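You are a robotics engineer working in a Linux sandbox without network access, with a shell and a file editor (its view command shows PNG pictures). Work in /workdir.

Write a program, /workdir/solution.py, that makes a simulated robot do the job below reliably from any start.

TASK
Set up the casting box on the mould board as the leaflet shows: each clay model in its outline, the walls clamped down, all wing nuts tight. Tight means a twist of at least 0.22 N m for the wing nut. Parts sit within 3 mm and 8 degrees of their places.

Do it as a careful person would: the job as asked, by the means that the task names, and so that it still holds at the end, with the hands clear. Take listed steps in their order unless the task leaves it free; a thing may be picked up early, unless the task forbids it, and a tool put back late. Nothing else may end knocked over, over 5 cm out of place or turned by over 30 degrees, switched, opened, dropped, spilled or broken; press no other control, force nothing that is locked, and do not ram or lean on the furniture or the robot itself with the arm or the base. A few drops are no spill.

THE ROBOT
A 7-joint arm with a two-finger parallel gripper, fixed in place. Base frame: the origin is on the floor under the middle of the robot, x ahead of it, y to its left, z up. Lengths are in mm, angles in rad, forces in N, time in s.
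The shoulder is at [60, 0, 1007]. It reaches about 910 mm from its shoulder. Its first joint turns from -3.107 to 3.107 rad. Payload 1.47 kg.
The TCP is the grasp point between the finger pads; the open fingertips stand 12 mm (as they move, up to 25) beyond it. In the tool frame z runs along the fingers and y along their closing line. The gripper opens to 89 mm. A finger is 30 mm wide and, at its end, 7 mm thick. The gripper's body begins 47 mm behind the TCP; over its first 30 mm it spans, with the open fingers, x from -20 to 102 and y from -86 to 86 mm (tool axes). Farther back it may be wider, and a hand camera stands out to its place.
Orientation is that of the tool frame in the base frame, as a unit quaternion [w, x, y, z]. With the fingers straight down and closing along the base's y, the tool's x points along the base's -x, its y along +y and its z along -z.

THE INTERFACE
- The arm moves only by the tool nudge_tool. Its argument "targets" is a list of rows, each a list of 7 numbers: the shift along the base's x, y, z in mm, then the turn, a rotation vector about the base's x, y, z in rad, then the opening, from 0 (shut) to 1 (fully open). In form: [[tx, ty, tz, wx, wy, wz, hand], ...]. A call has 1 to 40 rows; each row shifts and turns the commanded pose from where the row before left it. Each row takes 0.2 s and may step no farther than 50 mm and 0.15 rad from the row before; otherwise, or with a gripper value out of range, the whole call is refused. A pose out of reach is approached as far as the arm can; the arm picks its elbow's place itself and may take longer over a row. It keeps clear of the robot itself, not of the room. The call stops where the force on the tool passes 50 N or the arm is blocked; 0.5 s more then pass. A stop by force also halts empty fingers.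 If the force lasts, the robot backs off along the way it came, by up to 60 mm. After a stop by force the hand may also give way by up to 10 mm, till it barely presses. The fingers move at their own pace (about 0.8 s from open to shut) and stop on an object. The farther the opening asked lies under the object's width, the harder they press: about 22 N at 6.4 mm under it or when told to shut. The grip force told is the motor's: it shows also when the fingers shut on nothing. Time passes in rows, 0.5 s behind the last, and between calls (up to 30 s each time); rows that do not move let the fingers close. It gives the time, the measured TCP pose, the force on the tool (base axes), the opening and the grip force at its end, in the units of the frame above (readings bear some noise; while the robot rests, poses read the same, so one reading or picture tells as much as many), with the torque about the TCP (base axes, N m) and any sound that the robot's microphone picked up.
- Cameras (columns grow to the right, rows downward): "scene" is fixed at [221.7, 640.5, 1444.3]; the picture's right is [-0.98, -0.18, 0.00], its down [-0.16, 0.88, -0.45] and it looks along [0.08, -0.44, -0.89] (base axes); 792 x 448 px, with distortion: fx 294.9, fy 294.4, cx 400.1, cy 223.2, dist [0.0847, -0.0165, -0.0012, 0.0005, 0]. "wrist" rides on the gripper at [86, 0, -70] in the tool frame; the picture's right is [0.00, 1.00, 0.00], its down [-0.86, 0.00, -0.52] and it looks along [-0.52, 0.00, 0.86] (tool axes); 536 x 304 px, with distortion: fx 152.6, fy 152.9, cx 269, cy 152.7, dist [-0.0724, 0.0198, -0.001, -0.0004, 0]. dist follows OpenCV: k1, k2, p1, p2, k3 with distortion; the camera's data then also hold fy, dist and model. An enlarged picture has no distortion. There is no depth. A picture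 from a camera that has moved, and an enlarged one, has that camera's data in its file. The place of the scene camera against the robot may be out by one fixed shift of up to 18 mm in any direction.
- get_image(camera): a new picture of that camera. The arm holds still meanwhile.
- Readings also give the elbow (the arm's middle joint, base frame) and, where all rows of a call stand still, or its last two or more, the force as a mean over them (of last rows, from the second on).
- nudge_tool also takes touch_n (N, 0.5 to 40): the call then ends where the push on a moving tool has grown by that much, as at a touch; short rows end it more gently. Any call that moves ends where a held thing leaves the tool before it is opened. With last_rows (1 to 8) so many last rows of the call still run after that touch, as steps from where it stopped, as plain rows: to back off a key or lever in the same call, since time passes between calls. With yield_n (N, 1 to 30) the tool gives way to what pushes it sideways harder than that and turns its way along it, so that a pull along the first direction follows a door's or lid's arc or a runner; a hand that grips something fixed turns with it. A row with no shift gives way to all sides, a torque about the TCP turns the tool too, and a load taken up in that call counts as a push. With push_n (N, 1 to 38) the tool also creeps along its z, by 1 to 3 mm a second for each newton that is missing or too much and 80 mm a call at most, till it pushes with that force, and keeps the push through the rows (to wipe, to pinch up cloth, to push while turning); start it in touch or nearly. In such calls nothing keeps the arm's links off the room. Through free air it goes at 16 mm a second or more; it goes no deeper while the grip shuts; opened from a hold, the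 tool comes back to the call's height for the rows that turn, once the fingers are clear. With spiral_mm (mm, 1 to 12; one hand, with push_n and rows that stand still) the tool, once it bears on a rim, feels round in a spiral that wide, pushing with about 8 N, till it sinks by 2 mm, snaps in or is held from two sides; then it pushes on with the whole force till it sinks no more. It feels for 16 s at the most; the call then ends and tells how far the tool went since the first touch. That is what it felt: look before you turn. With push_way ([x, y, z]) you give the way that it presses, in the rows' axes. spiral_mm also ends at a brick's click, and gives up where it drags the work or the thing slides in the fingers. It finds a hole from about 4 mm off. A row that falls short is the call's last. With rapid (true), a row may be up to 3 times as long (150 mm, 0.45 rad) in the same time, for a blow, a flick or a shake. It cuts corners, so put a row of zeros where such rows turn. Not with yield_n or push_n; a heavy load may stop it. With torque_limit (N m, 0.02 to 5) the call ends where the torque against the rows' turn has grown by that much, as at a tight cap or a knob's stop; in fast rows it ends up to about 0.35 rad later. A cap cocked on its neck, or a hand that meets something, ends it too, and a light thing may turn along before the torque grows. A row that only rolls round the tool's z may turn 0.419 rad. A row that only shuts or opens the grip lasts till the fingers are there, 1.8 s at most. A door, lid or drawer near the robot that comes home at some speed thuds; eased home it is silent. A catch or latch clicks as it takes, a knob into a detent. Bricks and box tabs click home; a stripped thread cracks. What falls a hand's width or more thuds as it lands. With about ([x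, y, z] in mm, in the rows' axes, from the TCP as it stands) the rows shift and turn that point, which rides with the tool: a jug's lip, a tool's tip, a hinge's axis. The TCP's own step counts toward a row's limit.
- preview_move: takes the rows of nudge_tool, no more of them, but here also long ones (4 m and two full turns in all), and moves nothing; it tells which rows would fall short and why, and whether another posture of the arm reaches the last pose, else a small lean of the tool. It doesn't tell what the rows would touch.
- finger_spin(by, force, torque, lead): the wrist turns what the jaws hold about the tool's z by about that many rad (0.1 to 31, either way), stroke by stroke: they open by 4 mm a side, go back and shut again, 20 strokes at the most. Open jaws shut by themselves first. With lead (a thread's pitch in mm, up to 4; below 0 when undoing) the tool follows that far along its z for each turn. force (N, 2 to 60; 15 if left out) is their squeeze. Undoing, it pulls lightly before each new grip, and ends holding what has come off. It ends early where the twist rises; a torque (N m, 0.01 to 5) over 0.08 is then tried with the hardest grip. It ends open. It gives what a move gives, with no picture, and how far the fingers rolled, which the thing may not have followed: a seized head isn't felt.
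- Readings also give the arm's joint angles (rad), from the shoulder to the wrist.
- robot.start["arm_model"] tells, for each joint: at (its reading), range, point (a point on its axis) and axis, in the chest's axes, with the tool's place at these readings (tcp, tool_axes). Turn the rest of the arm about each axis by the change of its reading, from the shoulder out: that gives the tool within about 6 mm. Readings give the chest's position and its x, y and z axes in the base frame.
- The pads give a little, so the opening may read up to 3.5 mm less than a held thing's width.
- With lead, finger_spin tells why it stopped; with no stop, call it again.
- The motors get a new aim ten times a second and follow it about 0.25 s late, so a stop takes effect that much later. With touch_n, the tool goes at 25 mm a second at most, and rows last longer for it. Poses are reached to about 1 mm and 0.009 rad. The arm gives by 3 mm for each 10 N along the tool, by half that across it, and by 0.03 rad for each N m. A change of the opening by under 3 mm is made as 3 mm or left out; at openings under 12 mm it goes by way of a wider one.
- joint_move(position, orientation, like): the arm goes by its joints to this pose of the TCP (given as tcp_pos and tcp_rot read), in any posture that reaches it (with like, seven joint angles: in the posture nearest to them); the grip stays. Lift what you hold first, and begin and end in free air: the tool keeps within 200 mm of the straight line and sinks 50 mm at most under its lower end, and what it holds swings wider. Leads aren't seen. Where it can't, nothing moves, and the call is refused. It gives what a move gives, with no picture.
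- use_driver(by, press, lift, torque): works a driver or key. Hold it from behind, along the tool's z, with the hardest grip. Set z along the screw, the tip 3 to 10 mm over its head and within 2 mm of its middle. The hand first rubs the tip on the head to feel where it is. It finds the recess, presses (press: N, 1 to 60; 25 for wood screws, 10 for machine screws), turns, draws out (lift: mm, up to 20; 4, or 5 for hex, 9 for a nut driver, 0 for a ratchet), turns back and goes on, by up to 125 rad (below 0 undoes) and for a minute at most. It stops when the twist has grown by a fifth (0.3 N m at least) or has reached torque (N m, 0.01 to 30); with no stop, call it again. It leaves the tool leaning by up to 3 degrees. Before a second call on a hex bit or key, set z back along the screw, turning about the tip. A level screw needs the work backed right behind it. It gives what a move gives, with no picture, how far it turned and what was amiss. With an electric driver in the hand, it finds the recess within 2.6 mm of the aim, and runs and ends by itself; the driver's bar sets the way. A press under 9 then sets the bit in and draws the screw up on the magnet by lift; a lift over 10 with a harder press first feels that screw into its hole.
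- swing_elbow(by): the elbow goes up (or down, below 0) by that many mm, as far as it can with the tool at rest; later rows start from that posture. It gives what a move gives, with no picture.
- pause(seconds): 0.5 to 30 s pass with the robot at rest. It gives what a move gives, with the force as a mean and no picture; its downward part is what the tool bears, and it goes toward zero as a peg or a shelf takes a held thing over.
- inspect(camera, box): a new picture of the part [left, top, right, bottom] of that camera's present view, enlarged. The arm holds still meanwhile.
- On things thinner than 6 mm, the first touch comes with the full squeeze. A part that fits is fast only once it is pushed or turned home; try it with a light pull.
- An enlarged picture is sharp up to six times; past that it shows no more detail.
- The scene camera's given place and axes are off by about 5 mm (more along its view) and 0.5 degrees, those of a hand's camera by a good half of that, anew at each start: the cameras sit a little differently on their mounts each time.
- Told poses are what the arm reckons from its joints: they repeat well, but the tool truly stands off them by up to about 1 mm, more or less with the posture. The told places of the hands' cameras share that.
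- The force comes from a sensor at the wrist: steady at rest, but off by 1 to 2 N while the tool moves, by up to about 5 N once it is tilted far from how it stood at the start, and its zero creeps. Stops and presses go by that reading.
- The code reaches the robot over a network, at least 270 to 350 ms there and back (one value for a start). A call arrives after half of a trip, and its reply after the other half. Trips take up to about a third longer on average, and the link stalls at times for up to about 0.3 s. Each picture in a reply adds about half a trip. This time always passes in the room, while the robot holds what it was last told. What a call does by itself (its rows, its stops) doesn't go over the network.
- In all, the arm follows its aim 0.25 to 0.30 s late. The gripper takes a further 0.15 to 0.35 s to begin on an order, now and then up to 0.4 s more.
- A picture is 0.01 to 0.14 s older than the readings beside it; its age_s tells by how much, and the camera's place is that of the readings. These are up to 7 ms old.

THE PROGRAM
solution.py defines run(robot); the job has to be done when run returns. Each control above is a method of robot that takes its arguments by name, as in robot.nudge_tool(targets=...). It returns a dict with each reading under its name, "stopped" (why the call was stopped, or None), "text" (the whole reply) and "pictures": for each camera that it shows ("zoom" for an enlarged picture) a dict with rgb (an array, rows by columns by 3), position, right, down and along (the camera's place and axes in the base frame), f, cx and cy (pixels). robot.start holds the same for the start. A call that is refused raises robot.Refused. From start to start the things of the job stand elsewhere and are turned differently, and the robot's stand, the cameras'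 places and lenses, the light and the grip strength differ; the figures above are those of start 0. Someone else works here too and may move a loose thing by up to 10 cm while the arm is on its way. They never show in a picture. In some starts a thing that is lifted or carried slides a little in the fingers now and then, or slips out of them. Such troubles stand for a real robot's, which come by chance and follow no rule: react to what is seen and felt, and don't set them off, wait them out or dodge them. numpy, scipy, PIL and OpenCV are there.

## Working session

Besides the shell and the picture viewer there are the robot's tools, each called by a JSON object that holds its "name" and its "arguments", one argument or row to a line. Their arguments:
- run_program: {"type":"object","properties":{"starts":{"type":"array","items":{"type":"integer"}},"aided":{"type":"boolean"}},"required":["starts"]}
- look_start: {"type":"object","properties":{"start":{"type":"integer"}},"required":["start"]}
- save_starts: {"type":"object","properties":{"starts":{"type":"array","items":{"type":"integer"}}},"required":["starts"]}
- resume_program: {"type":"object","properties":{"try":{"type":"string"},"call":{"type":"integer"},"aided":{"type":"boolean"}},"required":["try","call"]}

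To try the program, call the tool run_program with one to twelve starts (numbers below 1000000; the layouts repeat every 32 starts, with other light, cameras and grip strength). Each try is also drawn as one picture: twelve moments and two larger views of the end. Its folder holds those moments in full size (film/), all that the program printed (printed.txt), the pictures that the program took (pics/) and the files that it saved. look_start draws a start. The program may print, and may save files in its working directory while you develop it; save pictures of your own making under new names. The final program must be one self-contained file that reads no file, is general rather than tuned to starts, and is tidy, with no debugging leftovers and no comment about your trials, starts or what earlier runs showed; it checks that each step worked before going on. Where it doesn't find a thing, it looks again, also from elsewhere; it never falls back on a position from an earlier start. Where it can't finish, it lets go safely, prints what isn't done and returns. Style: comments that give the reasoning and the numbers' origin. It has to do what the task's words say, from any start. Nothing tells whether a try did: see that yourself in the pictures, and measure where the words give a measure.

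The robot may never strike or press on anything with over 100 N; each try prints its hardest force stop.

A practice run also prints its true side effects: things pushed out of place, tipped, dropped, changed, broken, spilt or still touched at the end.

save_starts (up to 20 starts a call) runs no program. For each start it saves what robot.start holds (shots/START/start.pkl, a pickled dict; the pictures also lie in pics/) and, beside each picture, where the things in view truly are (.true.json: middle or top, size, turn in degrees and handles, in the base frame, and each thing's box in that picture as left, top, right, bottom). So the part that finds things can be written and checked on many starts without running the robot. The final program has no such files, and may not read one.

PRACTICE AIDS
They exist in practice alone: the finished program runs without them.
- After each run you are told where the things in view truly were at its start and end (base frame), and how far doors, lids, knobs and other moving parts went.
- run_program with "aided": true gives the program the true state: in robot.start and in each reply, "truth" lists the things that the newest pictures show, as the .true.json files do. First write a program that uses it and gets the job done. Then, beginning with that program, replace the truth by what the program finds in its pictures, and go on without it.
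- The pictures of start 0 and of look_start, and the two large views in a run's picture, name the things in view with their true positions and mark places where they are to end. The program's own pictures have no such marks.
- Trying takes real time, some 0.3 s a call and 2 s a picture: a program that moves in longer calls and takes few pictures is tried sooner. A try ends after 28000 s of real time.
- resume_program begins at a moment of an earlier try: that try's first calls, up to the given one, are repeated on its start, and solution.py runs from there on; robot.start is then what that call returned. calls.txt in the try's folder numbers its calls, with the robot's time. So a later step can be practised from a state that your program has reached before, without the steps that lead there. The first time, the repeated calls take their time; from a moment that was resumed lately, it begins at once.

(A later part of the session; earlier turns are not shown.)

```bash
cd /workdir; cat dev/p8.py
```

```text
# ---------------------------------------------------------------------------
# Taking things and putting them in their places.
# ---------------------------------------------------------------------------
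# How far above its place a part first meets what takes it (a model meets its pegs).
ENTRY = {"long wall": GROOVE_DEPTH, "short wall": WALL_HEIGHT, "bar": STUD_TOP - WALL_TOP,
         "washer": STUD_TOP - WALL_TOP - BAR_THICK, "nut": 10.5, **dict.fromkeys(MODELS, 11.0)}
# In how many turns about the vertical a part fits its place.
SYMMETRY = {**dict.fromkeys(MODELS, 1), "leaf": 2, "long wall": 2, "short wall": 2, "bar": 2, "washer": 8, "nut": 24}
# Leans of the hand about its closing line and across it, the safest first. Across, one finger stands
# higher than the other: by 5 to 8 mm for the last ones, which is all that the low parts allow.
LEANS = ((0, 0), (0.2, 0), (0.35, 0), (0.5, 0), (0, 0.14), (0.35, 0.14), (0.55, 0.14), (0.7, 0.2))


class Fitter(Finder):
    def choose(self, thing, grasps, goals=()):
        """The best free grasp, and the best of the goals for it, or None."""
        whole = self.bench.heights(6)
        maps = [(self.bench.heights(margin, thing), margin, cost)
                for margin, cost in ((7, 0), (4, 0.7), (2, 2), (0.5, 5))]

        def trouble(grasp, T, gap):
            fingers = apply(T, finger_points(round(grasp.width), round(gap)))
            cost = next((cost for heights, margin, cost in maps
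                         if margin >= grasp.margin and heights.room(fingers) > 0.3), np.inf)
            if cost == np.inf or whole.room(self.hand_points(T, gap)) < 4:
                return np.inf
            in_reach = self.reaches(T) and self.reaches(shifted(T, UP * 50))
            return cost + 0.3 * abs(self.arm.polar(T)[3]) if in_reach else np.inf

        for grasp in grasps:    # what has failed three times isn't tried again
            misses = sum(map(grasp.is_like, thing.bad_grasps))
            grasp.cost += 5 * misses if misses < 3 else np.inf
        least, best = np.inf, None
        for grasp in sorted(grasps, key=lambda grasp: grasp.cost):
            cost = grasp.cost + trouble(grasp, grasp.T, grasp.gap) if grasp.cost < least else np.inf
            for goal in (goals or [None]) if cost < least else []:
                total = cost + (trouble(grasp, goal @ inv(grasp.hold), grasp.width + 8) if goals else 0)
                if total < least:
                    least, best = total, (grasp, goal)
        return best

    def goals(self, kind):
        """The poses in which a part may be let go in the first open place of its kind."""
        place = self.bench.board @ next(place for place in KIT[kind] if not self.bench.part_at(kind, place))
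        turns = np.linspace(0, 2 * np.pi, SYMMETRY[kind], endpoint=False)
        return [place @ flat(0, 0, THREAD_START * (kind == "nut"), turn) for turn in turns]

    def plan(self, thing):
        """The grasp for a thing's next step and the pose that it leads to (none for a lying thing), or None."""
        if thing.askew:
            return None
        if not upright(thing):
            return self.choose(thing, tipping_grasps(thing))
        return self.choose(thing, placing_grasps(thing), self.goals(thing.kind))

    def pick(self, thing, grasp):
        arm = self.arm
        thing.bad_grasps.append(grasp.T)    # until it has held
        arm.set_gap(grasp.gap)
        if arm.radius(grasp.T[:3, 3]) > 700:    # a stop on the way puts the elbow right, for the full reach
            self.go_to_view(thing.centre, 210, arm.polar(grasp.T)[3])
        fingers = apply(grasp.T, finger_points(round(grasp.width), round(grasp.gap)))
        depth = (apply(thing.T, thing.shape.vertices) @ grasp.way).max() - (fingers @ grasp.way).min()
        self.travel(shifted(grasp.T, grasp.way * (depth + 12)))
        if self.lower(grasp.T, 3.5, 4, grasp.way) > 2.5:
            raise Failed(f"a finger met something on the way down to the {thing.kind}")
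        self.lift(thing, grasp)
        thing.bad_grasps.clear()

    def lift(self, thing, grasp):
        arm = self.arm
        arm.set_gap(0)
        self.width = arm.gap
        if not grasp.least < self.width < grasp.width + 4:
            arm.set_gap(grasp.gap)
            raise Failed(f"the jaws shut to {self.width:.0f} mm, the {thing.kind} measures {grasp.width:.0f}")
        self.held, self.hold = thing, grasp.hold
        thing.askew = thing.askew or self.width < grasp.width - 4    # it has turned as the jaws shut
        self.rise(30)

    def release(self, play=4.0, rise=60.0):
        self.held = None
        self.arm.set_gap(self.arm.gap + 2 * play)
        if rise:
            self.rise(rise)

    def grounded(self, T):
        """The tool pose T, raised or lowered until the held thing or a finger touches the table."""
        points = np.vstack([apply(self.hold, self.held.shape.vertices), finger_points(round(self.width))])
        return shifted(T, UP * (self.bench.table - apply(T, points)[:, 2].min()))

    def free_spots(self, poses_at, margin):
        """Tool poses with the held thing on the table and a margin away from all else, the nearest first.

        poses_at(point) gives the tool poses to try with the TCP over a point.
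        """
        arm, bench, shape = self.arm, self.bench, self.held.shape
        wide, near = bench.heights(margin, self.held), bench.heights(10, self.held)
        spots = [arm.cartesian([bearing, radius, bench.table + 60, 0, 0, 0])[:3, 3]
                 for radius in range(380, 661, 20) for bearing in np.arange(-1.5, 2.4, 0.05)]
        for spot in sorted(spots, key=lambda spot: np.linalg.norm(spot - arm.T[:3, 3])):
            for T in poses_at(spot) if wide.room(spot[None]) > 59 and bench.on_table([spot], 10) else []:
                T = self.grounded(T)
                if (wide.room(apply(T @ self.hold, shape.point)) > -1 and near.room(self.hand_points(T, 60)) > 4
                        and bench.on_table(box(shape.vertices, T @ self.hold, 0), 10)):
                    yield T

    def go_to_spot(self, poses_at, above):
        """Travels to above(T) for a free spot T, if possible one from which the held thing can make its next step."""
        thing = self.held

        def spots():    # with room to topple, or for the fingers on any side, or just free
            for margin in (55, 32, 10)[not thing.askew:]:
                yield from itertools.islice(self.free_spots(poses_at, margin), 300)

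        def promising(T):
            thing.let_go(T @ self.hold, self.bench.table)
            planned = self.plan(thing)
            # The wrist keeps 0.5 rad in hand, as the thing won't lie just as planned.
            return planned and abs(self.arm.polar(planned[0].T)[3]) < WRIST_LIMIT - 0.5

        best = [] if thing.askew else itertools.islice(filter(promising, spots()), 3)
        for T in itertools.chain(best, itertools.islice(spots(), 0, None, 25)):
            with contextlib.suppress(NoWay):
                self.travel(above(T))
                return T
        raise Failed(f"there is no free spot for the {thing.kind}")

    def put_down(self, T, play, rise):
        """From just above T, lowers the held thing until the table takes it, and lets it go."""
        early = self.lower(shifted(T, -UP * 25), 1.5, 2.5) - 25
        if early > RELIEF + 2 and not self.held.askew:
            # Either something lies there, or the thing hangs lower than thought: another spot will tell.
            self.bench.clutter.append((self.held.shape, self.held.T))
            self.hold = inv(self.arm.T) @ shifted(self.held.T, -UP * early)
            raise Failed(f"the {self.held.kind} touched down too early")
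        if abs(self.arm.aim[2, 1]) > 0.1:    # the lower finger sinks as it opens
            self.rise(play * abs(self.arm.aim[2, 1]))
        self.held.let_go(self.held.T, self.bench.table)
        self.release(play, rise)

    def righted(self):
        """The tool's turn that brings the held thing toward its nearest rest, leaning by 35 degrees at most."""
        tool = pose(turn=rotvec(self.arm.T))
        if not self.held.askew:
            return tool
        turn = righting(self.held.kind, tool @ self.hold)
        turns = (pose(turn=share * turn) @ tool for share in np.linspace(1, 0, 20))
        return next((T for T in turns if -T[2, 2] > np.cos(0.61)), tool)

    def set_aside(self):
        """Puts the held thing down where the upright hand reaches it easily."""
        arm, askew, tool = self.arm, self.held.askew, self.righted()

        def poses_at(spot):
            swing = arm.polar(flat(*spot) @ FINGERS_DOWN)[0] - arm.polar(arm.T)[0]
            turns = sorted(np.arange(-3, 3, 0.5), key=abs)
            return filter(self.reaches, (flat(*spot, swing + turn) @ tool for turn in turns))

        toppling = np.linalg.norm(righting(self.held.kind, tool @ self.hold)) > 0.5 and abs(tool[2, 1]) > 0.4
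        self.put_down(self.go_to_spot(poses_at, lambda T: shifted(T, UP * (40 if askew else 25))), 7, 0)
        if toppling:    # the lower finger gets out from under it, and the upper one pushes it over
            self.move(shifted(arm.aim, -25 * unit(arm.aim[:3, 2] * (1, 1, 0))), 5)
        elif askew:    # going straight up, a leaning finger would push it back
            self.move(arm.aim @ pose(-UP * 30))
        self.rise(60)

    def fetch(self, thing, grasps=fetching_grasps):
        """Moves a thing from where it can't be taken properly, leaning the hand as little as its reach needs."""
        for along, across in LEANS:
            if across and on_edge(thing) and not thing.askew:    # it would be tilted, and topple when let go
                break
            best = self.choose(thing, grasps(thing, along, across))
            if best:
                best[0].least = 3.0    # any hold will do for this
                self.pick(thing, best[0])
                self.set_aside()
                return True
        return False

    def pushes(self, thing):
        """Free ways to push a thing with the back of a shut finger, as (first tool pose, shift); the plainest first."""
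        bench, points, fingers = self.bench, apply(thing.T, thing.shape.point), finger_points(0)
        whole, others = bench.heights(6), bench.heights(1, thing)
        for (along, across), length, turn in itertools.product(
                ((0, 0), (0.25, 0), (0, 0.3), (0.4, 0.4), (0, 0.6)), (45, 75, 105), np.radians(range(0, 360, 15))):
            line = flat(*thing.centre, yaw_of(bench.board) + turn)
            # The finger, 7 mm thick, comes down 13 mm behind the thing and ends 2 mm above the table.
            x, y, _ = apply(inv(line), points).T
            back = y[np.abs(x) < 30].min() - 20
            way = np.linspace(0, length + 13, 12)[:, None] * line[:3, 1]
            middles = thing.centre + way * length / (length + 13)
            # It may graze what it lies against, so only its inner four fifths need a free way.
            if (others.room((0.8 * (points - thing.centre) + middles[:, None]).reshape(-1, 3)) < -1
                    or not bench.on_table(middles[-1:], 5)):
                continue
            for lean, half in itertools.product(both_ways(along, across), (0, np.pi)):
                T = line @ flat(0, back, 0, half) @ FINGERS_DOWN @ pose(turn=(*lean, 0)) @ pose(-UP * tip_length(0))
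                T = shifted(T, UP * (thing.foot + 2 - apply(T, fingers)[:, 2].min()))
                if all(self.reaches(shifted(T, shift)) for shift in (way[0], way[-1], UP * 50)):
                    for start in (shifted(T, offset * line[:3, 0]) for offset in (0, 8, -8, 14, -14)):
                        if all(others.room(apply(start, fingers) + shift) > 0.3
                               and whole.room(self.hand_points(start, 0) + shift) > 4 for shift in way):
                            yield start, way[-1]
                            break

    def shove(self, thing):
        """Pushes a thing along the table to where the jaws can take it; says whether there was a way."""
        arm = self.arm
        for T, shift in self.pushes(thing):
            start, thing.T = thing.T, shifted(thing.T, shift - 13 * unit(shift))
            if any(self.choose(thing, fetching_grasps(thing, *lean)) for lean in LEANS[:4]):
                end, thing.T = thing.T, start
                arm.set_gap(0)
                self.travel(shifted(T, UP * 40))
                if self.lower(T, 3.5, 4) > 2.5:
                    raise Failed(f"a finger met something behind the {thing.kind}")
                arm.rows([np.r_[shift / 30, 0, 0, 0]] * 30 + [STILL] * 2, touch_n=6)
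                thing.T = end
                self.move(shifted(arm.aim, -5 * unit(shift)))
                self.rise(50)
                return True
            thing.T = start
        return False

    def drags(self, thing):
        """Free ways to draw a thing nearer with the shut fingers' edge on its top, as lists of tool poses."""
        bench, points = self.bench, apply(thing.T, thing.shape.point)
        whole, others = bench.heights(6), bench.heights(1, thing)
        inward = unit((bench.floor - thing.centre) * (1, 1, 0))
        spots = [thing.centre + station * thing.T[:3, 0] + inset * inward
                 for inset in (0, 8) for station in [0] + [50, -50, 100, -100] * thing.long]

        def touching(point, wrist):    # these leans keep both the elbow and the wrist bent
            out = np.interp(self.arm.radius(point), (700, 790, 850, 880), (0.2, 0.47, 0.67, 0.84))
            return self.tool_pose(point, wrist, out) @ pose((0, -7 * np.sign(wrist), -tip_length(0)))

        for length, spot, swerve, wrist in itertools.product(
                (100, 70, 40), spots, (0, 0.4, -0.4, 0.8, -0.8), (np.pi / 2, -np.pi / 2)):
            way = np.linspace(0, length, 25)[:, None] * apply(flat(0, 0, 0, swerve), inward)
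            poses = [touching(np.r_[spot[:2], points[:, 2].max()] + shift, wrist) for shift in way]
            if others.room((points + way[:, None]).reshape(-1, 3)) > -3 and all(
                    self.reaches(T, in_passing=True) and others.room(apply(T, finger_points(0))) > 2
                    and whole.room(self.hand_points(T, 0)) > 4 for T in poses[::3]):
                yield poses

    def draw_in(self, thing):
        """Drags a thing in from where no finger gets behind it; says whether there was a way.

        The pads grip it better than the table does, so it follows them.
        """
        arm = self.arm
        for poses in itertools.islice(self.drags(thing), 0, 60, 5):
            with contextlib.suppress(NoWay):
                arm.set_gap(0)
                self.elbow_play = 0.1
                self.go_to_view(thing.centre, 210, arm.polar(poses[0])[3])
                self.travel(shifted(poses[0], UP * 15))
                relief = UP * (self.lower(shifted(poses[0], -UP * 4), 2, 3) - 4)
                arm.follow([shifted(T, relief) for T in poses], push_n=6, push_way=[0, 0, -1])
                thing.T = shifted(thing.T, (poses[-1] - poses[0])[:3, 3] * (1, 1, 0))
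                arm.move(shifted(arm.aim, UP * 30))
                arm.aim = arm.T    # the press has shifted the commanded pose
                return True
        return False

    def make_way(self, thing):
        """Gets a thing, or else a neighbour that hems it in, onto a free spot."""
        # From 740 mm out the hand has to lean to take a thing, and from 820 so much that its hold is poor.
        radius = 0 if on_edge(thing) else self.arm.radius(thing.centre)
        if (radius > 820 and self.draw_in(thing)
                or not thing.askew and (self.fetch(thing) or not on_edge(thing) and self.shove(thing))
                or radius > 740 and self.draw_in(thing) or self.fetch(thing, rough_grasps)):
            return
        thing.bad_grasps.append(np.eye(4))    # no grasp at all counts as a miss, too
        for other in sorted(self.bench.loose(), key=lambda t: np.linalg.norm(t.centre - thing.centre))[1:4]:
            apart = np.linalg.norm(apply(other.T, other.shape.point) - thing.centre, axis=1).min()
            close = apart < thing.shape.radius + 40
            if close and "wall" not in other.kind and self.locate(other) and self.fetch(other):
                return
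        raise Failed(f"the {thing.kind} can't be taken where it lies")

    def stand_up(self, thing, grasp):
        """Tips a lying thing onto its foot: the hand leans over, in the arm's own plane, and lets it go on the table.

        The hand can't lean far enough for a nut whose axis dips, so that one is first laid level. A model that
        lies face down is first stood on its rim, where the jaws keep it from rolling while they take it anew.
        A wall topples from 10 degrees on, so it is tipped to within 3 degrees of upright.
        """
        angles = [NUT_DIP] if dipping(thing) else [np.radians(87) - WALL_HEAD_START] if thing.long else TIPPINGS
        twice = face_down(thing)
        self.pick(thing, grasp)

        def poses_at(spot):
            poses = [self.tool_pose(spot, 0, angle) for angle in angles] if self.arm.radius(spot) > 510 else []
            return [T for T in poses if self.arm.posture(T) is not None]    # nearer in, the elbow would fold up

        tipped = self.go_to_spot(poses_at, lambda T: self.tool_pose(T[:3, 3] + UP * 100, 0))
        above = self.arm.aim
        if abs(self.arm.joints[2]) > 0.1:
            self.arm.straighten(above)
        try:
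            self.move(shifted(tipped, UP * 100))
            self.move(shifted(tipped, UP * 12))
            if twice:
                self.put_down(tipped, 2, 5)
                grasp = tipping_grasps(thing)[0]
                grasp.least = MODEL_THICK    # it may have rolled a little
                self.move(grasp.T)
                self.lift(thing, grasp)
                tipped = self.grounded(tipped)
                self.move(shifted(tipped, UP * 20))
            self.put_down(tipped, min(7.5, (grasp.gap - grasp.width) / 2) if thing.long else 7.5, 0)
            if thing.long:    # a finger has to come out of the slot without rising against its end
                tipped = shifted(self.arm.aim, -20 * self.arm.aim[:3, 2] * (1, 1, 0.3))
                self.move(tipped, 5)
        finally:
            self.arm.move(shifted(tipped, UP * 100), 20)
            self.arm.move(above)

    def measure_hold(self):
        """Finds how the held thing really sits in the jaws."""
        thing, tool = self.held, self.arm.T
        shape, axes, expected = thing.shape, tool[:3, :3], tool @ self.hold
        picture = self.look(box(shape.vertices, expected, 14))
        # The jaws square and centre a flat-sided thing; the rest is as the grasp left it.
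        firm = (3, 0.3, 0.3, 0.004, 0.01, 0.003) if thing.long else (2.5, 1, 0.7, 0.02, 0.02, 0.1)
        fit = refine(shape, expected, [picture], firm, axes)
        # It may also have slid along the pads, or turned between them.
        pitches, yaws = (np.arange(-0.2, 0.21, 0.02), [0]) if thing.long else [np.arange(-0.3, 0.31, 0.1)] * 2
        pad = pose((0, 0, tip_length(self.width) - 6))
        poses = [tool @ pad @ pose(turn=(0, pitch, yaw)) @ inv(pad) @ self.hold for pitch in pitches for yaw in yaws]
        for guess in sweep(shape, poses, grid(axes[:, 0], axes[:, 2], 14, 8, 1), [picture], 0.7):
            slid = refine(shape, guess, [picture], np.multiply(firm, (1, 1, 4, 1, 4, 1)), axes)
            if slid.support > fit.support + 0.1:    # a wrong pose gains up to 0.08 by chance
                fit = slid
        if fit.support < 0.45:
            raise Failed(f"the {thing.kind} doesn't sit in the jaws as it should")
        self.hold = inv(tool) @ fit.T
        return fit

    def take_anew(self, goal, hold):
        """Stands the held wall on the level surface beside its place, and takes it again with this hold.

        The camera sees a held wall edge on, and may miss that it has slid or tilted by a few mm.
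        """
        outward = -np.sign(apply(inv(goal), self.bench.board[:3, 3])[1])
        T = goal @ flat(14, 13 * outward, ENTRY[self.held.kind])    # clear of the groove and of all slots
        self.travel(shifted(T @ inv(self.hold), UP * 25))
        self.lower(shifted(T @ inv(self.hold), -UP * 8), 2, 3)
        self.arm.set_gap(self.width + 6)
        self.hold = hold
        self.move(T @ inv(hold))
        self.arm.set_gap(0)

    def skirt_box(self, target):
        """Carries a small part to its stud's row round the box: if it fell in, the jaws might not get it out."""
        arm, board, heights = self.arm, self.bench.board, self.bench.heights(12, self.held)
        way = apply(inv(board), [T[:3, 3] for T in arm.path(arm.aim, target, 14)])
        if (np.abs(way[:, :2]) < (BOARD_HALF[0] + 20, GROOVE_Y + 20)).all(1).any():
            (x, y, z), (goal_x, row, _) = way[[0, -1]]
            side = np.sign(x + goal_x) * (BOARD_HALF[0] + 40)
            for corner in [(side, y, z)] * bool(x / side < 1) + [(side, row, z)]:
                T = self.tool_pose(apply(board, corner), arm.polar(target)[3])
                T = shifted(T, UP * max(0, 12 - heights.room(self.moving_points(T))))
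                if self.reaches(T):
                    with contextlib.suppress(NoWay):
                        self.travel(T)

    def seat(self, goal):
        """Lowers the held part into its place, which the height of the hand then tells.

        The fits leave under 1 mm of play, about what the arm is out by. So a part that lands on a rim is
        lifted and tried 0.9 to 1.7 mm aside, each time in a new direction (by the golden angle, 2.4 rad).
        """
        arm, thing, kind, first_hold = self.arm, self.held, self.held.kind, self.hold
        # A peg or a groove's rim holds a part up by 4 to 6 mm, the top of a stud by 10 mm or more.
        slack = 2.0 if kind in MODELS else 2.5 if "wall" in kind else 4.5
        if kind in ("washer", "nut"):
            self.skirt_box(goal @ inv(self.hold))
        for attempt in range(3):
            if attempt and "wall" in kind:
                self.take_anew(goal, first_hold)
                self.rise(5)
            else:
                self.travel(shifted(goal @ inv(self.hold), UP * (ENTRY[kind] + (25 if thing.long else 12))))
            self.measure_hold()
            height = ENTRY[kind] + 5
            # A wall that sticks on its first way down has most likely slid in the jaws. It is taken anew at once:
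            # a short wall that was pushed on would tip the long ones.
            wary = "wall" in kind and not attempt
            pushes = [(2, 3)] if wary and kind == "short wall" else [(2, 3), (1.5, 7)]    # mm a row, and N
            for probe in range(1 if wary else 7):
                radius, angle = 0.9 * probe ** 0.35, 2.4 * (probe + 7 * attempt) - 0.8
                home = goal @ flat(radius * np.cos(angle), radius * np.sin(angle), 0) @ inv(self.hold)
                self.move(shifted(home, UP * height))
                for step, touch in pushes:
                    if height > 0.8:
                        height = self.lower(shifted(home, -UP * 4), step, touch) - 4
                if height <= slack:
                    return
                if height > ENTRY[kind] + 1.5 and not thing.long:
                    # It hangs lower than thought. A picture tells the direction to it well, but not the distance.
                    sight = self.hold[:3, 3] - self.mount[:3, 3]
                    self.hold, height = shifted(self.hold, sight * (height - ENTRY[kind]) / sight[2]), ENTRY[kind]
                self.rise(3)
                height += 3
            self.rise(max(0, ENTRY[kind] + 12 - height))
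        raise Failed(f"the {kind} doesn't go into its place")

    def sits(self, thing, picture=None):
        """Whether a part is seen at its pose, within 2.3 mm and 5 degrees, from here or from another side."""
        kind, screens = thing.kind, self.bench.screens(thing)
        for wrist in (None, 0.8, -0.8):
            if wrist:
                self.go_to_view(thing.centre, 210 if thing.long else 150, wrist)
            if wrist or not picture:
                picture = self.look(box(thing.shape.vertices, thing.T, 12))
            # A printed outline matches like its model. A seated model leaves at most 0.2 of the line bare.
            if kind in MODELS and (bare_share(picture, kind, self.bench.board) > 0.28
                                   or colour_share(picture, kind, thing.T, screens) < 0.8):
                continue
            fit = refine(thing.shape, thing.T, [picture], (3, 3, 0.2, 0.003, 0.003, 0.1), screens=screens)
            off = difference(fit.T, thing.T, np.eye(3))
            # A seated wall gets 0.88 or more; one that leans in its groove still matches by half.
            if fit.support > (0.7 if thing.long else 0.5) and np.linalg.norm(off[:3]) < 2.3 and abs(off[5]) < 0.09:
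                return True
        return False

    def clear_hand(self):
        """After any trouble: ends with the jaws empty and above the things."""
        if not self.held:
            self.arm.set_gap(self.arm.gap + 8)
        heights = self.bench.heights(2, self.held)
        self.rise(np.clip(25 - heights.room(self.moving_points(self.arm.T)), 0, 70))
        if self.held:
            self.set_aside()
```

```bash
cd /workdir; cat dev/p9.py; cat dev/mkres.py; ls runs/051_start22/pics | wc -l; ls runs/051_start22/pics | tail -5
```

```text
# ---------------------------------------------------------------------------
# The wing nuts, and the job as a whole.
# ---------------------------------------------------------------------------
SNUG, TIGHT = 0.15, 0.4    # N m; the job asks for 0.22, and the wrist's reading is good to 0.04
# How near to its place, in shifts and turns, a washer or nut has to be seen to count as being on its stud.
ARRIVED = dict.fromkeys(("washer", "nut"), (3, 3, 4, 0.1, 0.1, np.pi))
TWIST_RATE = 8.0    # N m for each rad that the hand turns against a seated nut (it feels like 6 to 10)


class Job(Fitter):
    clamped = False
    shaken = False    # whether there has been trouble since the last review

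    def grip_nut(self, nut, way=1):
        """The tool pose that takes a nut on its stud by the hub, with the wrist wound back for a turn this way."""
        return min((grasp.T for grasp in hub_grasps(nut)),
                   key=lambda T: (way * self.arm.polar(T)[3] + WRIST_LIMIT) % (2 * np.pi))

    def regrip(self, nut, way=1):
        """Opens past the wings, winds the wrist back and shuts again."""
        arm, T = self.arm, self.grip_nut(nut, way)
        back = arm.polar(arm.aim)[3] - arm.polar(T)[3]
        count = int(abs(back) / 0.4) + 1    # a row that only rolls may turn 0.419 rad
        steps = [STILL, difference(T @ flat(0, 0, 0, back), arm.aim, np.eye(3))]
        steps += [np.r_[0, 0, 0, 0, 0, back / count]] * count + [STILL] * 2
        arm.rows(steps + [STILL] * 2, [NUT_SPAN + 10] * len(steps) + [0] * 2)
        if arm.stopped or abs(arm.gap - 2 * NUT_HUB) > 4:
            raise Failed("the jaws didn't get hold of a nut on its stud")
        self.hold = inv(T) @ nut.T

    def turn_nut(self, nut, angle, pace, **options):
        """Turns the gripped nut down its thread (up, below 0), in strokes; says whether the twist stopped it."""
        arm, way = self.arm, np.sign(angle)
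        while way * angle > 0.01:
            stroke = min(way * angle, WRIST_LIMIT - way * arm.polar(arm.aim)[3])
            if stroke < min(way * angle, 1.0):
                self.regrip(nut, way)
                continue
            start, wrist = arm.aim @ self.hold, arm.polar(arm.aim)[3]
            turns = way * np.linspace(0, stroke, int(stroke / pace) + 2)[1:]
            arm.follow([start @ flat(0, 0, -PITCH * a / 2 / np.pi, -a) @ inv(self.hold) for a in turns], **options)
            done = arm.polar(arm.aim)[3] - wrist
            nut.T = nut.T @ flat(0, 0, -PITCH * done / 2 / np.pi, -done)
            if arm.stopped:
                return True
            angle -= done
        return False

    def reach_nut(self, nut):
        """Looks how a nut stands on its stud, and brings the open jaws down beside the flats of its wings."""
        self.arm.set_gap(NUT_SPAN + 10)
        self.travel(shifted(self.grip_nut(nut), UP * 32))
        picture, screens = self.look(box(nut.shape.vertices, nut.T, 14)), self.bench.screens(nut)
        poses = [nut.T @ flat(0, 0, 0, yaw) for yaw in np.arange(-1.6, 1.6, 0.08)]
        fit = max((refine(nut.shape, T, [picture], (0.4, 0.4, 2, 0.003, 0.003, 0.1), screens=screens)
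                   for T in sweep(nut.shape, poses, grid(UP, UP, 8, 0, 1), [picture], 0.7, screens)),
                  key=lambda fit: fit.support)
        if fit.support < 0.5:
            nut.T = nut.T @ flat(0, 0, 0, 1.0)    # so that the next look comes from another side
            raise Failed("a nut isn't seen on its stud")
        nut.T = flat(*nut.T[:2, 3], fit.T[2, 3], yaw_of(fit.T))
        if self.lower(self.grip_nut(nut), 4, 4) > 2.5:
            raise Failed("a finger met something beside a nut")

    def screw_on(self, place):
        """Starts a nut that rests on its stud's thread, and runs it down to 1 mm above its washer."""
        arm, nut, seat = self.arm, self.bench.part_at("nut", place), (self.bench.board @ place)[2, 3]
        self.reach_nut(nut)
        nut.T[2, 3] = min(nut.T[2, 3], seat + THREAD_START)
        for _ in range(6):
            self.regrip(nut)
            # The arm gives by 2.5 mm under 5 N: so much it presses while turning, and then pulls.
            arm.move(shifted(arm.aim, -UP * 2.5))
            self.turn_nut(nut, WRIST_LIMIT - arm.polar(arm.aim)[3], 0.14, torque_limit=SNUG)
            low = arm.T[2, 3]
            arm.move(shifted(arm.aim, UP * 5.5))
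            caught = arm.T[2, 3] - low < 1.5
            arm.move(shifted(arm.aim, UP * (low - arm.aim[2, 3])))
            nut.T[2, 3] = (arm.aim @ self.hold)[2, 3]
            if caught:
                self.turn_nut(nut, max(0, nut.T[2, 3] - seat - 1) / PITCH * 2 * np.pi, 0.4, torque_limit=SNUG)
                self.release(8)
                return True
        raise Failed("a nut doesn't take the thread")

    def tighten(self, place, twist, undo=0.0):
        """Turns a nut until it withstands a twist while the hand rests, and then back by undo.

        The jaws take the hub, and when that slips they come up against the flats of the wings.
        """
        arm, nut, seat = self.arm, self.bench.part_at("nut", place), (self.bench.board @ place)[2, 3]
        self.reach_nut(nut)
        zero = arm.torque[2]
        self.regrip(nut)
        for _ in range(120):    # the bar gives: the last 0.3 N m may take 2 rad
            felt = arm.torque[2] - zero
            if felt >= twist or nut.T[2, 3] < seat - 3:
                break
            if felt < 0.05 and not self.turn_nut(nut, np.pi, 0.1, torque_limit=0.13):
                continue
            # A stop lets the twist go again, so the rest is done in steps that can't overshoot by much.
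            self.turn_nut(nut, (twist + 0.1 - felt) / TWIST_RATE, 0.04)
        if felt < twist:
            raise Failed("a nut turns on without getting tight")
        if nut.T[2, 3] > seat + 3:    # a picture tells the height within 1.2 mm
            raise Failed("a nut has jammed above its washer")
        if undo:
            self.turn_nut(nut, -undo, 0.14)
        self.release(8)
        return True

    def clamp(self):
        """Tightens the two nuts of each bar by turns.

        A bar rocks on its wall: the first nut levers the far end up until the second nut stops it.
        So the first is eased again, by the 0.8 rad that the wings have between the jaws and 1 rad
        more, which lets the second bring the bar down level. The last round proves that all four hold.
        """
        places = KIT["nut"]
        for first, second in (places[::2], places[1::2]):
            self.persist(self.tighten, first, SNUG, 1.8)
            for place in (second, first):
                self.persist(self.tighten, place, TIGHT)
        for place in places[::-1]:
            self.persist(self.tighten, place, TIGHT)
        self.clamped = True

    def install(self, kind, place):
        """Takes a part one step toward its place; says whether it is there."""
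        if self.bench.part_at(kind, place):
            return True
        goals = self.goals(kind)
        thing = self.find(kind, goals[0][:3, 3])
        offs = np.abs([difference(thing.T, goal, np.eye(3)) for goal in goals])
        if not thing.askew and (offs < ARRIVED.get(kind, (1.5, 1.5, 1.5, 0.03, 0.03, 0.07))).all(1).any():
            thing.T, thing.placed = flat(*goals[0][:3, 3], yaw_of(thing.T)), True    # it has dropped into its place
            return True
        if self.shaken and not self.bench.on_board(thing) and not self.review():
            return False
        grasp, goal = self.plan(thing) or (None, None)
        if not grasp:
            self.make_way(thing)
        elif goal is None:
            self.stand_up(thing, grasp)
        else:
            self.pick(thing, grasp)
            self.seat(goal)
            thing.T = goal
            self.release(rise=100 if thing.long else 60)
            if not self.sits(thing):
                thing.askew = True
                raise Failed(f"the {kind} isn't seen in its place")
            thing.placed = True
        return thing.placed

    def persist(self, step, *arguments):
        """Repeats a step until it says that it is done, freeing the hand after any trouble."""
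        trouble = None
        for _ in range(20):
            try:
                if trouble:
                    self.clear_hand()
                    trouble = None
                if step(*arguments):
                    return
            except TROUBLES as failure:
                trouble, self.shaken = failure, True
                print(f"Trying again: {trouble}.")
        raise trouble or Failed("a part can't be brought to where the hand can take it")

    def assemble(self, kinds):
        for kind in kinds:
            for place in KIT[kind]:
                self.persist(self.install, kind, place)
                if kind == "nut":
                    self.persist(self.screw_on, place)

    def review(self):
        """Says whether the parts that a knock can shift are still in their places; any that isn't is put back."""
        bench, self.shaken = self.bench, False
        locked = any(bench.part_at("short wall", place) for place in KIT["short wall"])
        parts = [(kind, place, bench.part_at(kind, place))
                 for kind in list(MODELS) + ["long wall"] * (not locked) for place in KIT[kind]]
        self.arm.set_gap(FULL_GAP)
        self.go_to_view(bench.board[:3, 3], 230, out=0.17)
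        picture = self.look(box(OUTLINES.point, bench.board, 12))
        strays = [(kind, place, part) for kind, place, part in parts
                  if part and not self.sits(part, None if part.long else picture)]
        for _, _, part in strays:
            part.placed, part.askew = False, True
        for kind, place, _ in strays:
            self.persist(self.install, kind, place)
        return not strays

    def run(self):
        self.find_board()
        self.persist(self.take_stock)
        self.assemble(MODELS)
        self.persist(self.review)
        self.assemble(KIT)
        self.clamp()
        self.persist(self.review)    # this also leaves the open hand well above the box

    def give_up(self, trouble):
        """Lets go safely and tells what is left to do."""
        left = ["everything"]
        if self.bench:
            with contextlib.suppress(*TROUBLES):
                self.clear_hand()
            if self.held:    # there was no way to a free spot: it goes down gently where it is
                with contextlib.suppress(Failed):
                    self.lower(flat(0, 0, self.bench.table), 4, 3)
                    self.release()
            counts = {kind: sum(not self.bench.part_at(kind, place) for place in KIT[kind]) for kind in KIT}
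            left = [f"placing {count} x {kind}" for kind, count in counts.items() if count]
            left += ["tightening the nuts"] * (not self.clamped)
        print(f"Stopped, because {trouble}. Not done: {', '.join(left) or 'the last check'}.")


def run(robot):
    job = Job(robot)
    try:
        job.run()
        print("The casting box is set up and clamped.")
    except TROUBLES as trouble:
        job.give_up(trouble)
"""python3 dev/mkres.py RUN KEY [extra.py] : builds solution.py that resumes from a saved state"""
import sys,pickle,base64,re,subprocess,glob
run,key=sys.argv[1],sys.argv[2]
tr=pickle.load(open(f'runs/{run}/trace.pkl','rb'))
st=next(l for l in tr['locates'] if l[0]>=int(key));key=st[0];print('resume at',key);base=next(r[5:] for r in sorted(glob.glob('runs/*'+run[3:]))[::-1] if r[5:]<=run and 'survey' in pickle.load(open(r+'/trace.pkl','rb'))['states']);s0=pickle.load(open(f'runs/{base}/trace.pkl','rb'))['states']['survey'];st={**s0,**st[2]}
sys.path.insert(0,'dev');import tr as TR;st['white']=TR.load(base)['shots'][0]['white']
blob=base64.b64encode(pickle.dumps(st)).decode()
src=f'''
import base64
_ST=pickle.loads(base64.b64decode("{blob}"))
def _restore(robot):
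    j=Job.__new__(Job);j.arm=Arm(robot);s=_ST
    j.pictures={{k:dict(v,rgb=np.zeros((304,536,3) if k=='wrist' else (448,792,3),np.uint8)) for k,v in s['pictures'].items()}}
    j.mount,j.correction,j.ceiling=s['mount'],s['c'],s['ceiling'];j.held=j.hold=j.width=None;j.white=s['white'];j.elbow_play=.3;j.shaken=True
    j.bench=Bench(s['B'],j.arm.shoulder)
    for k,T,pl in s['things']:
        t=Thing(k,T);t.placed=pl;j.bench.things.append(t);t.askew=bool(not pl and k in KIT and j.bench.on_board(t))
    j.bench.rack=[(RACK,T) for T in s['rack']];j.bench.ground=s['ground'];j.arm.aim=s['aim'];j.arm.hand=s['hand']
    _S['calls']={key if key!='survey' else 0}
    return j
def _main(j): j.assemble(KIT);j.clamp();j.persist(j.review)
def _run(robot):
    try: _main(_restore(robot))
    except Failed as e: print('Not done:',e)
'''
if len(sys.argv)>3: src+=open(sys.argv[3]).read()
parts=''.join(open(f).read() for f in sorted(glob.glob('dev/p[0-9].py')))
open('solution.py','w').write(parts+open('dev/dbg.py').read()+src)
subprocess.run('python3 -c "import solution"',shell=True)
374
962_zoom.png
964_zoom.json
964_zoom.png
966_zoom.json
966_zoom.png
```

```bash
cd /workdir; ls runs/051_start22/pics | grep png | tr '\n' ' '; cat runs/051_start22/pics/966_zoom.json; sed -n 560,680p runs/051_start22/calls.txt | awk '{printf "%s %s %s; ", $1,$2,$4}'
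```

```text
000_scene.png 000_wrist.png 006_zoom.png 009_zoom.png 011_zoom.png 014_zoom.png 016_zoom.png 019_zoom.png 021_zoom.png 024_zoom.png 026_zoom.png 030_zoom.png 033_zoom.png 035_zoom.png 039_zoom.png 042_zoom.png 045_zoom.png 054_zoom.png 062_zoom.png 064_zoom.png 081_zoom.png 089_zoom.png 095_zoom.png 097_zoom.png 110_zoom.png 124_zoom.png 132_zoom.png 138_zoom.png 140_zoom.png 148_zoom.png 154_zoom.png 157_zoom.png 172_zoom.png 180_zoom.png 186_zoom.png 188_zoom.png 196_zoom.png 201_zoom.png 205_zoom.png 208_zoom.png 218_zoom.png 223_zoom.png 226_zoom.png 234_zoom.png 239_zoom.png 242_zoom.png 249_zoom.png 255_zoom.png 258_zoom.png 266_zoom.png 271_zoom.png 274_zoom.png 282_zoom.png 287_zoom.png 289_zoom.png 297_zoom.png 303_zoom.png 305_zoom.png 313_zoom.png 318_zoom.png 320_zoom.png 329_zoom.png 334_zoom.png 337_zoom.png 345_zoom.png 350_zoom.png 352_zoom.png 361_zoom.png 366_zoom.png 368_zoom.png 381_zoom.png 395_zoom.png 404_zoom.png 409_zoom.png 412_zoom.png 449_zoom.png 460_zoom.png 462_zoom.png 464_zoom.png 466_zoom.png 470_zoom.png 482_zoom.png 498_zoom.png 506_zoom.png 511_zoom.png 514_zoom.png 549_zoom.png 563_zoom.png 572_zoom.png 577_zoom.png 580_zoom.png 614_zoom.png 625_zoom.png 627_zoom.png 629_zoom.png 631_zoom.png 633_zoom.png 643_zoom.png 645_zoom.png 648_zoom.png 650_zoom.png 652_zoom.png 662_zoom.png 664_zoom.png 666_zoom.png 668_zoom.png 670_zoom.png 681_zoom.png 683_zoom.png 685_zoom.png 687_zoom.png 689_zoom.png 699_zoom.png 701_zoom.png 703_zoom.png 705_zoom.png 707_zoom.png 718_zoom.png 720_zoom.png 722_zoom.png 724_zoom.png 726_zoom.png 736_zoom.png 738_zoom.png 740_zoom.png 742_zoom.png 744_zoom.png 755_zoom.png 757_zoom.png 759_zoom.png 761_zoom.png 763_zoom.png 773_zoom.png 775_zoom.png 777_zoom.png 779_zoom.png 781_zoom.png 792_zoom.png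 794_zoom.png 796_zoom.png 798_zoom.png 800_zoom.png 810_zoom.png 812_zoom.png 814_zoom.png 816_zoom.png 818_zoom.png 829_zoom.png 831_zoom.png 833_zoom.png 835_zoom.png 837_zoom.png 847_zoom.png 849_zoom.png 851_zoom.png 853_zoom.png 855_zoom.png 866_zoom.png 868_zoom.png 870_zoom.png 872_zoom.png 874_zoom.png 884_zoom.png 886_zoom.png 888_zoom.png 890_zoom.png 892_zoom.png 902_zoom.png 905_zoom.png 907_zoom.png 909_zoom.png 911_zoom.png 921_zoom.png 923_zoom.png 925_zoom.png 927_zoom.png 929_zoom.png 939_zoom.png 941_zoom.png 943_zoom.png 945_zoom.png 947_zoom.png 958_zoom.png 960_zoom.png 962_zoom.png 964_zoom.png 966_zoom.png {"position": [876.9, 31.7, 898.0], "right": [-0.0694, -0.9384, 0.3386], "down": [-0.9481, 0.1676, 0.2703], "along": [-0.3104, -0.3023, -0.9012], "f": 315.3, "cx": 279.8, "cy": 299.6, "age_s": 0.023}560 1485.9 nudge_tool; 561 1489.2 nudge_tool; 562 1495.4 nudge_tool; 563 1496.8 nudge_tool; 564 1501.1 nudge_tool; 565 1502.5 joint_move; 566 1502.8 inspect; 567 1505.7 nudge_tool; 568 1506.0 inspect; 569 1511.8 nudge_tool; 570 1512.2 inspect; 571 1515.0 nudge_tool; 572 1515.3 inspect; 573 1519.0 nudge_tool; 574 1519.3 inspect; 575 1526.8 nudge_tool; 576 1531.4 nudge_tool; 577 1532.9 joint_move; 578 1535.4 nudge_tool; 579 1538.6 nudge_tool; 580 1544.9 nudge_tool; 581 1546.3 nudge_tool; 582 1550.6 nudge_tool; 583 1552.0 joint_move; 584 1552.3 inspect; 585 1555.2 nudge_tool; 586 1555.5 inspect; 587 1561.3 nudge_tool; 588 1561.7 inspect; 589 1564.5 nudge_tool; 590 1564.8 inspect; 591 1568.5 nudge_tool; 592 1568.8 inspect; 593 1576.4 nudge_tool; 594 1581.1 nudge_tool; 595 1582.8 joint_move; 596 1585.3 nudge_tool; 597 1588.6 nudge_tool; 598 1594.9 nudge_tool; 599 1596.3 nudge_tool; 600 1600.6 nudge_tool; 601 1602.0 joint_move; 602 1602.3 inspect; 603 1605.2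 nudge_tool; 604 1605.5 inspect; 605 1611.1 nudge_tool; 606 1611.4 inspect; 607 1614.3 nudge_tool; 608 1614.6 inspect; 609 1618.3 nudge_tool; 610 1618.6 inspect; 611 1626.4 nudge_tool; 612 1631.0 nudge_tool; 613 1632.4 joint_move; 614 1634.8 nudge_tool; 615 1638.1 nudge_tool; 616 1644.3 nudge_tool; 617 1645.8 nudge_tool; 618 1650.1 nudge_tool; 619 1651.4 joint_move; 620 1651.8 inspect; 621 1654.7 nudge_tool; 622 1655.0 inspect; 623 1660.9 nudge_tool; 624 1661.2 inspect; 625 1664.0 nudge_tool; 626 1664.3 inspect; 627 1668.0 nudge_tool; 628 1668.3 inspect; 629 1675.7 nudge_tool; 630 1680.2 nudge_tool; 631 1681.6 joint_move; 632 1684.1 nudge_tool; 633 1687.3 nudge_tool; 634 1693.6 nudge_tool; 635 1695.0 nudge_tool; 636 1699.3 nudge_tool; 637 1700.6 joint_move; 638 1701.0 inspect; 639 1703.8 nudge_tool; 640 1704.1 inspect; 641 1709.7 nudge_tool; 642 1710.0 inspect; 643 1712.8 nudge_tool; 644 1713.2 inspect; 645 1716.8 nudge_tool; 646 1717.1 inspect; 647 1724.4 nudge_tool; 648 1728.9 nudge_tool; 649 1730.4 joint_move; 650 1732.9 nudge_tool; 651 1736.1 nudge_tool; 652 1742.4 nudge_tool; 653 1743.8 nudge_tool; 654 1748.1 nudge_tool; 655 1749.5 joint_move; 656 1749.8 inspect; 657 1752.6 nudge_tool; 658 1752.9 inspect; 659 1758.5 nudge_tool; 660 1758.8 inspect; 661 1761.7 nudge_tool; 662 1762.0 inspect; 663 1765.6 nudge_tool; 664 1765.9 inspect; 665 1773.0 nudge_tool; 666 1777.6 nudge_tool; 667 1779.0 joint_move; 668 1781.4 nudge_tool; 669 1784.7 nudge_tool; 670 1790.9 nudge_tool; 671 1792.3 nudge_tool; 672 1796.6 nudge_tool; 673 1798.0 joint_move; 674 1798.3 inspect; 675 1801.2 nudge_tool; 676 1801.5 inspect; 677 1807.0 nudge_tool; 678 1807.4 inspect; 679 1810.2 nudge_tool; 680 1810.5 inspect; 
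```

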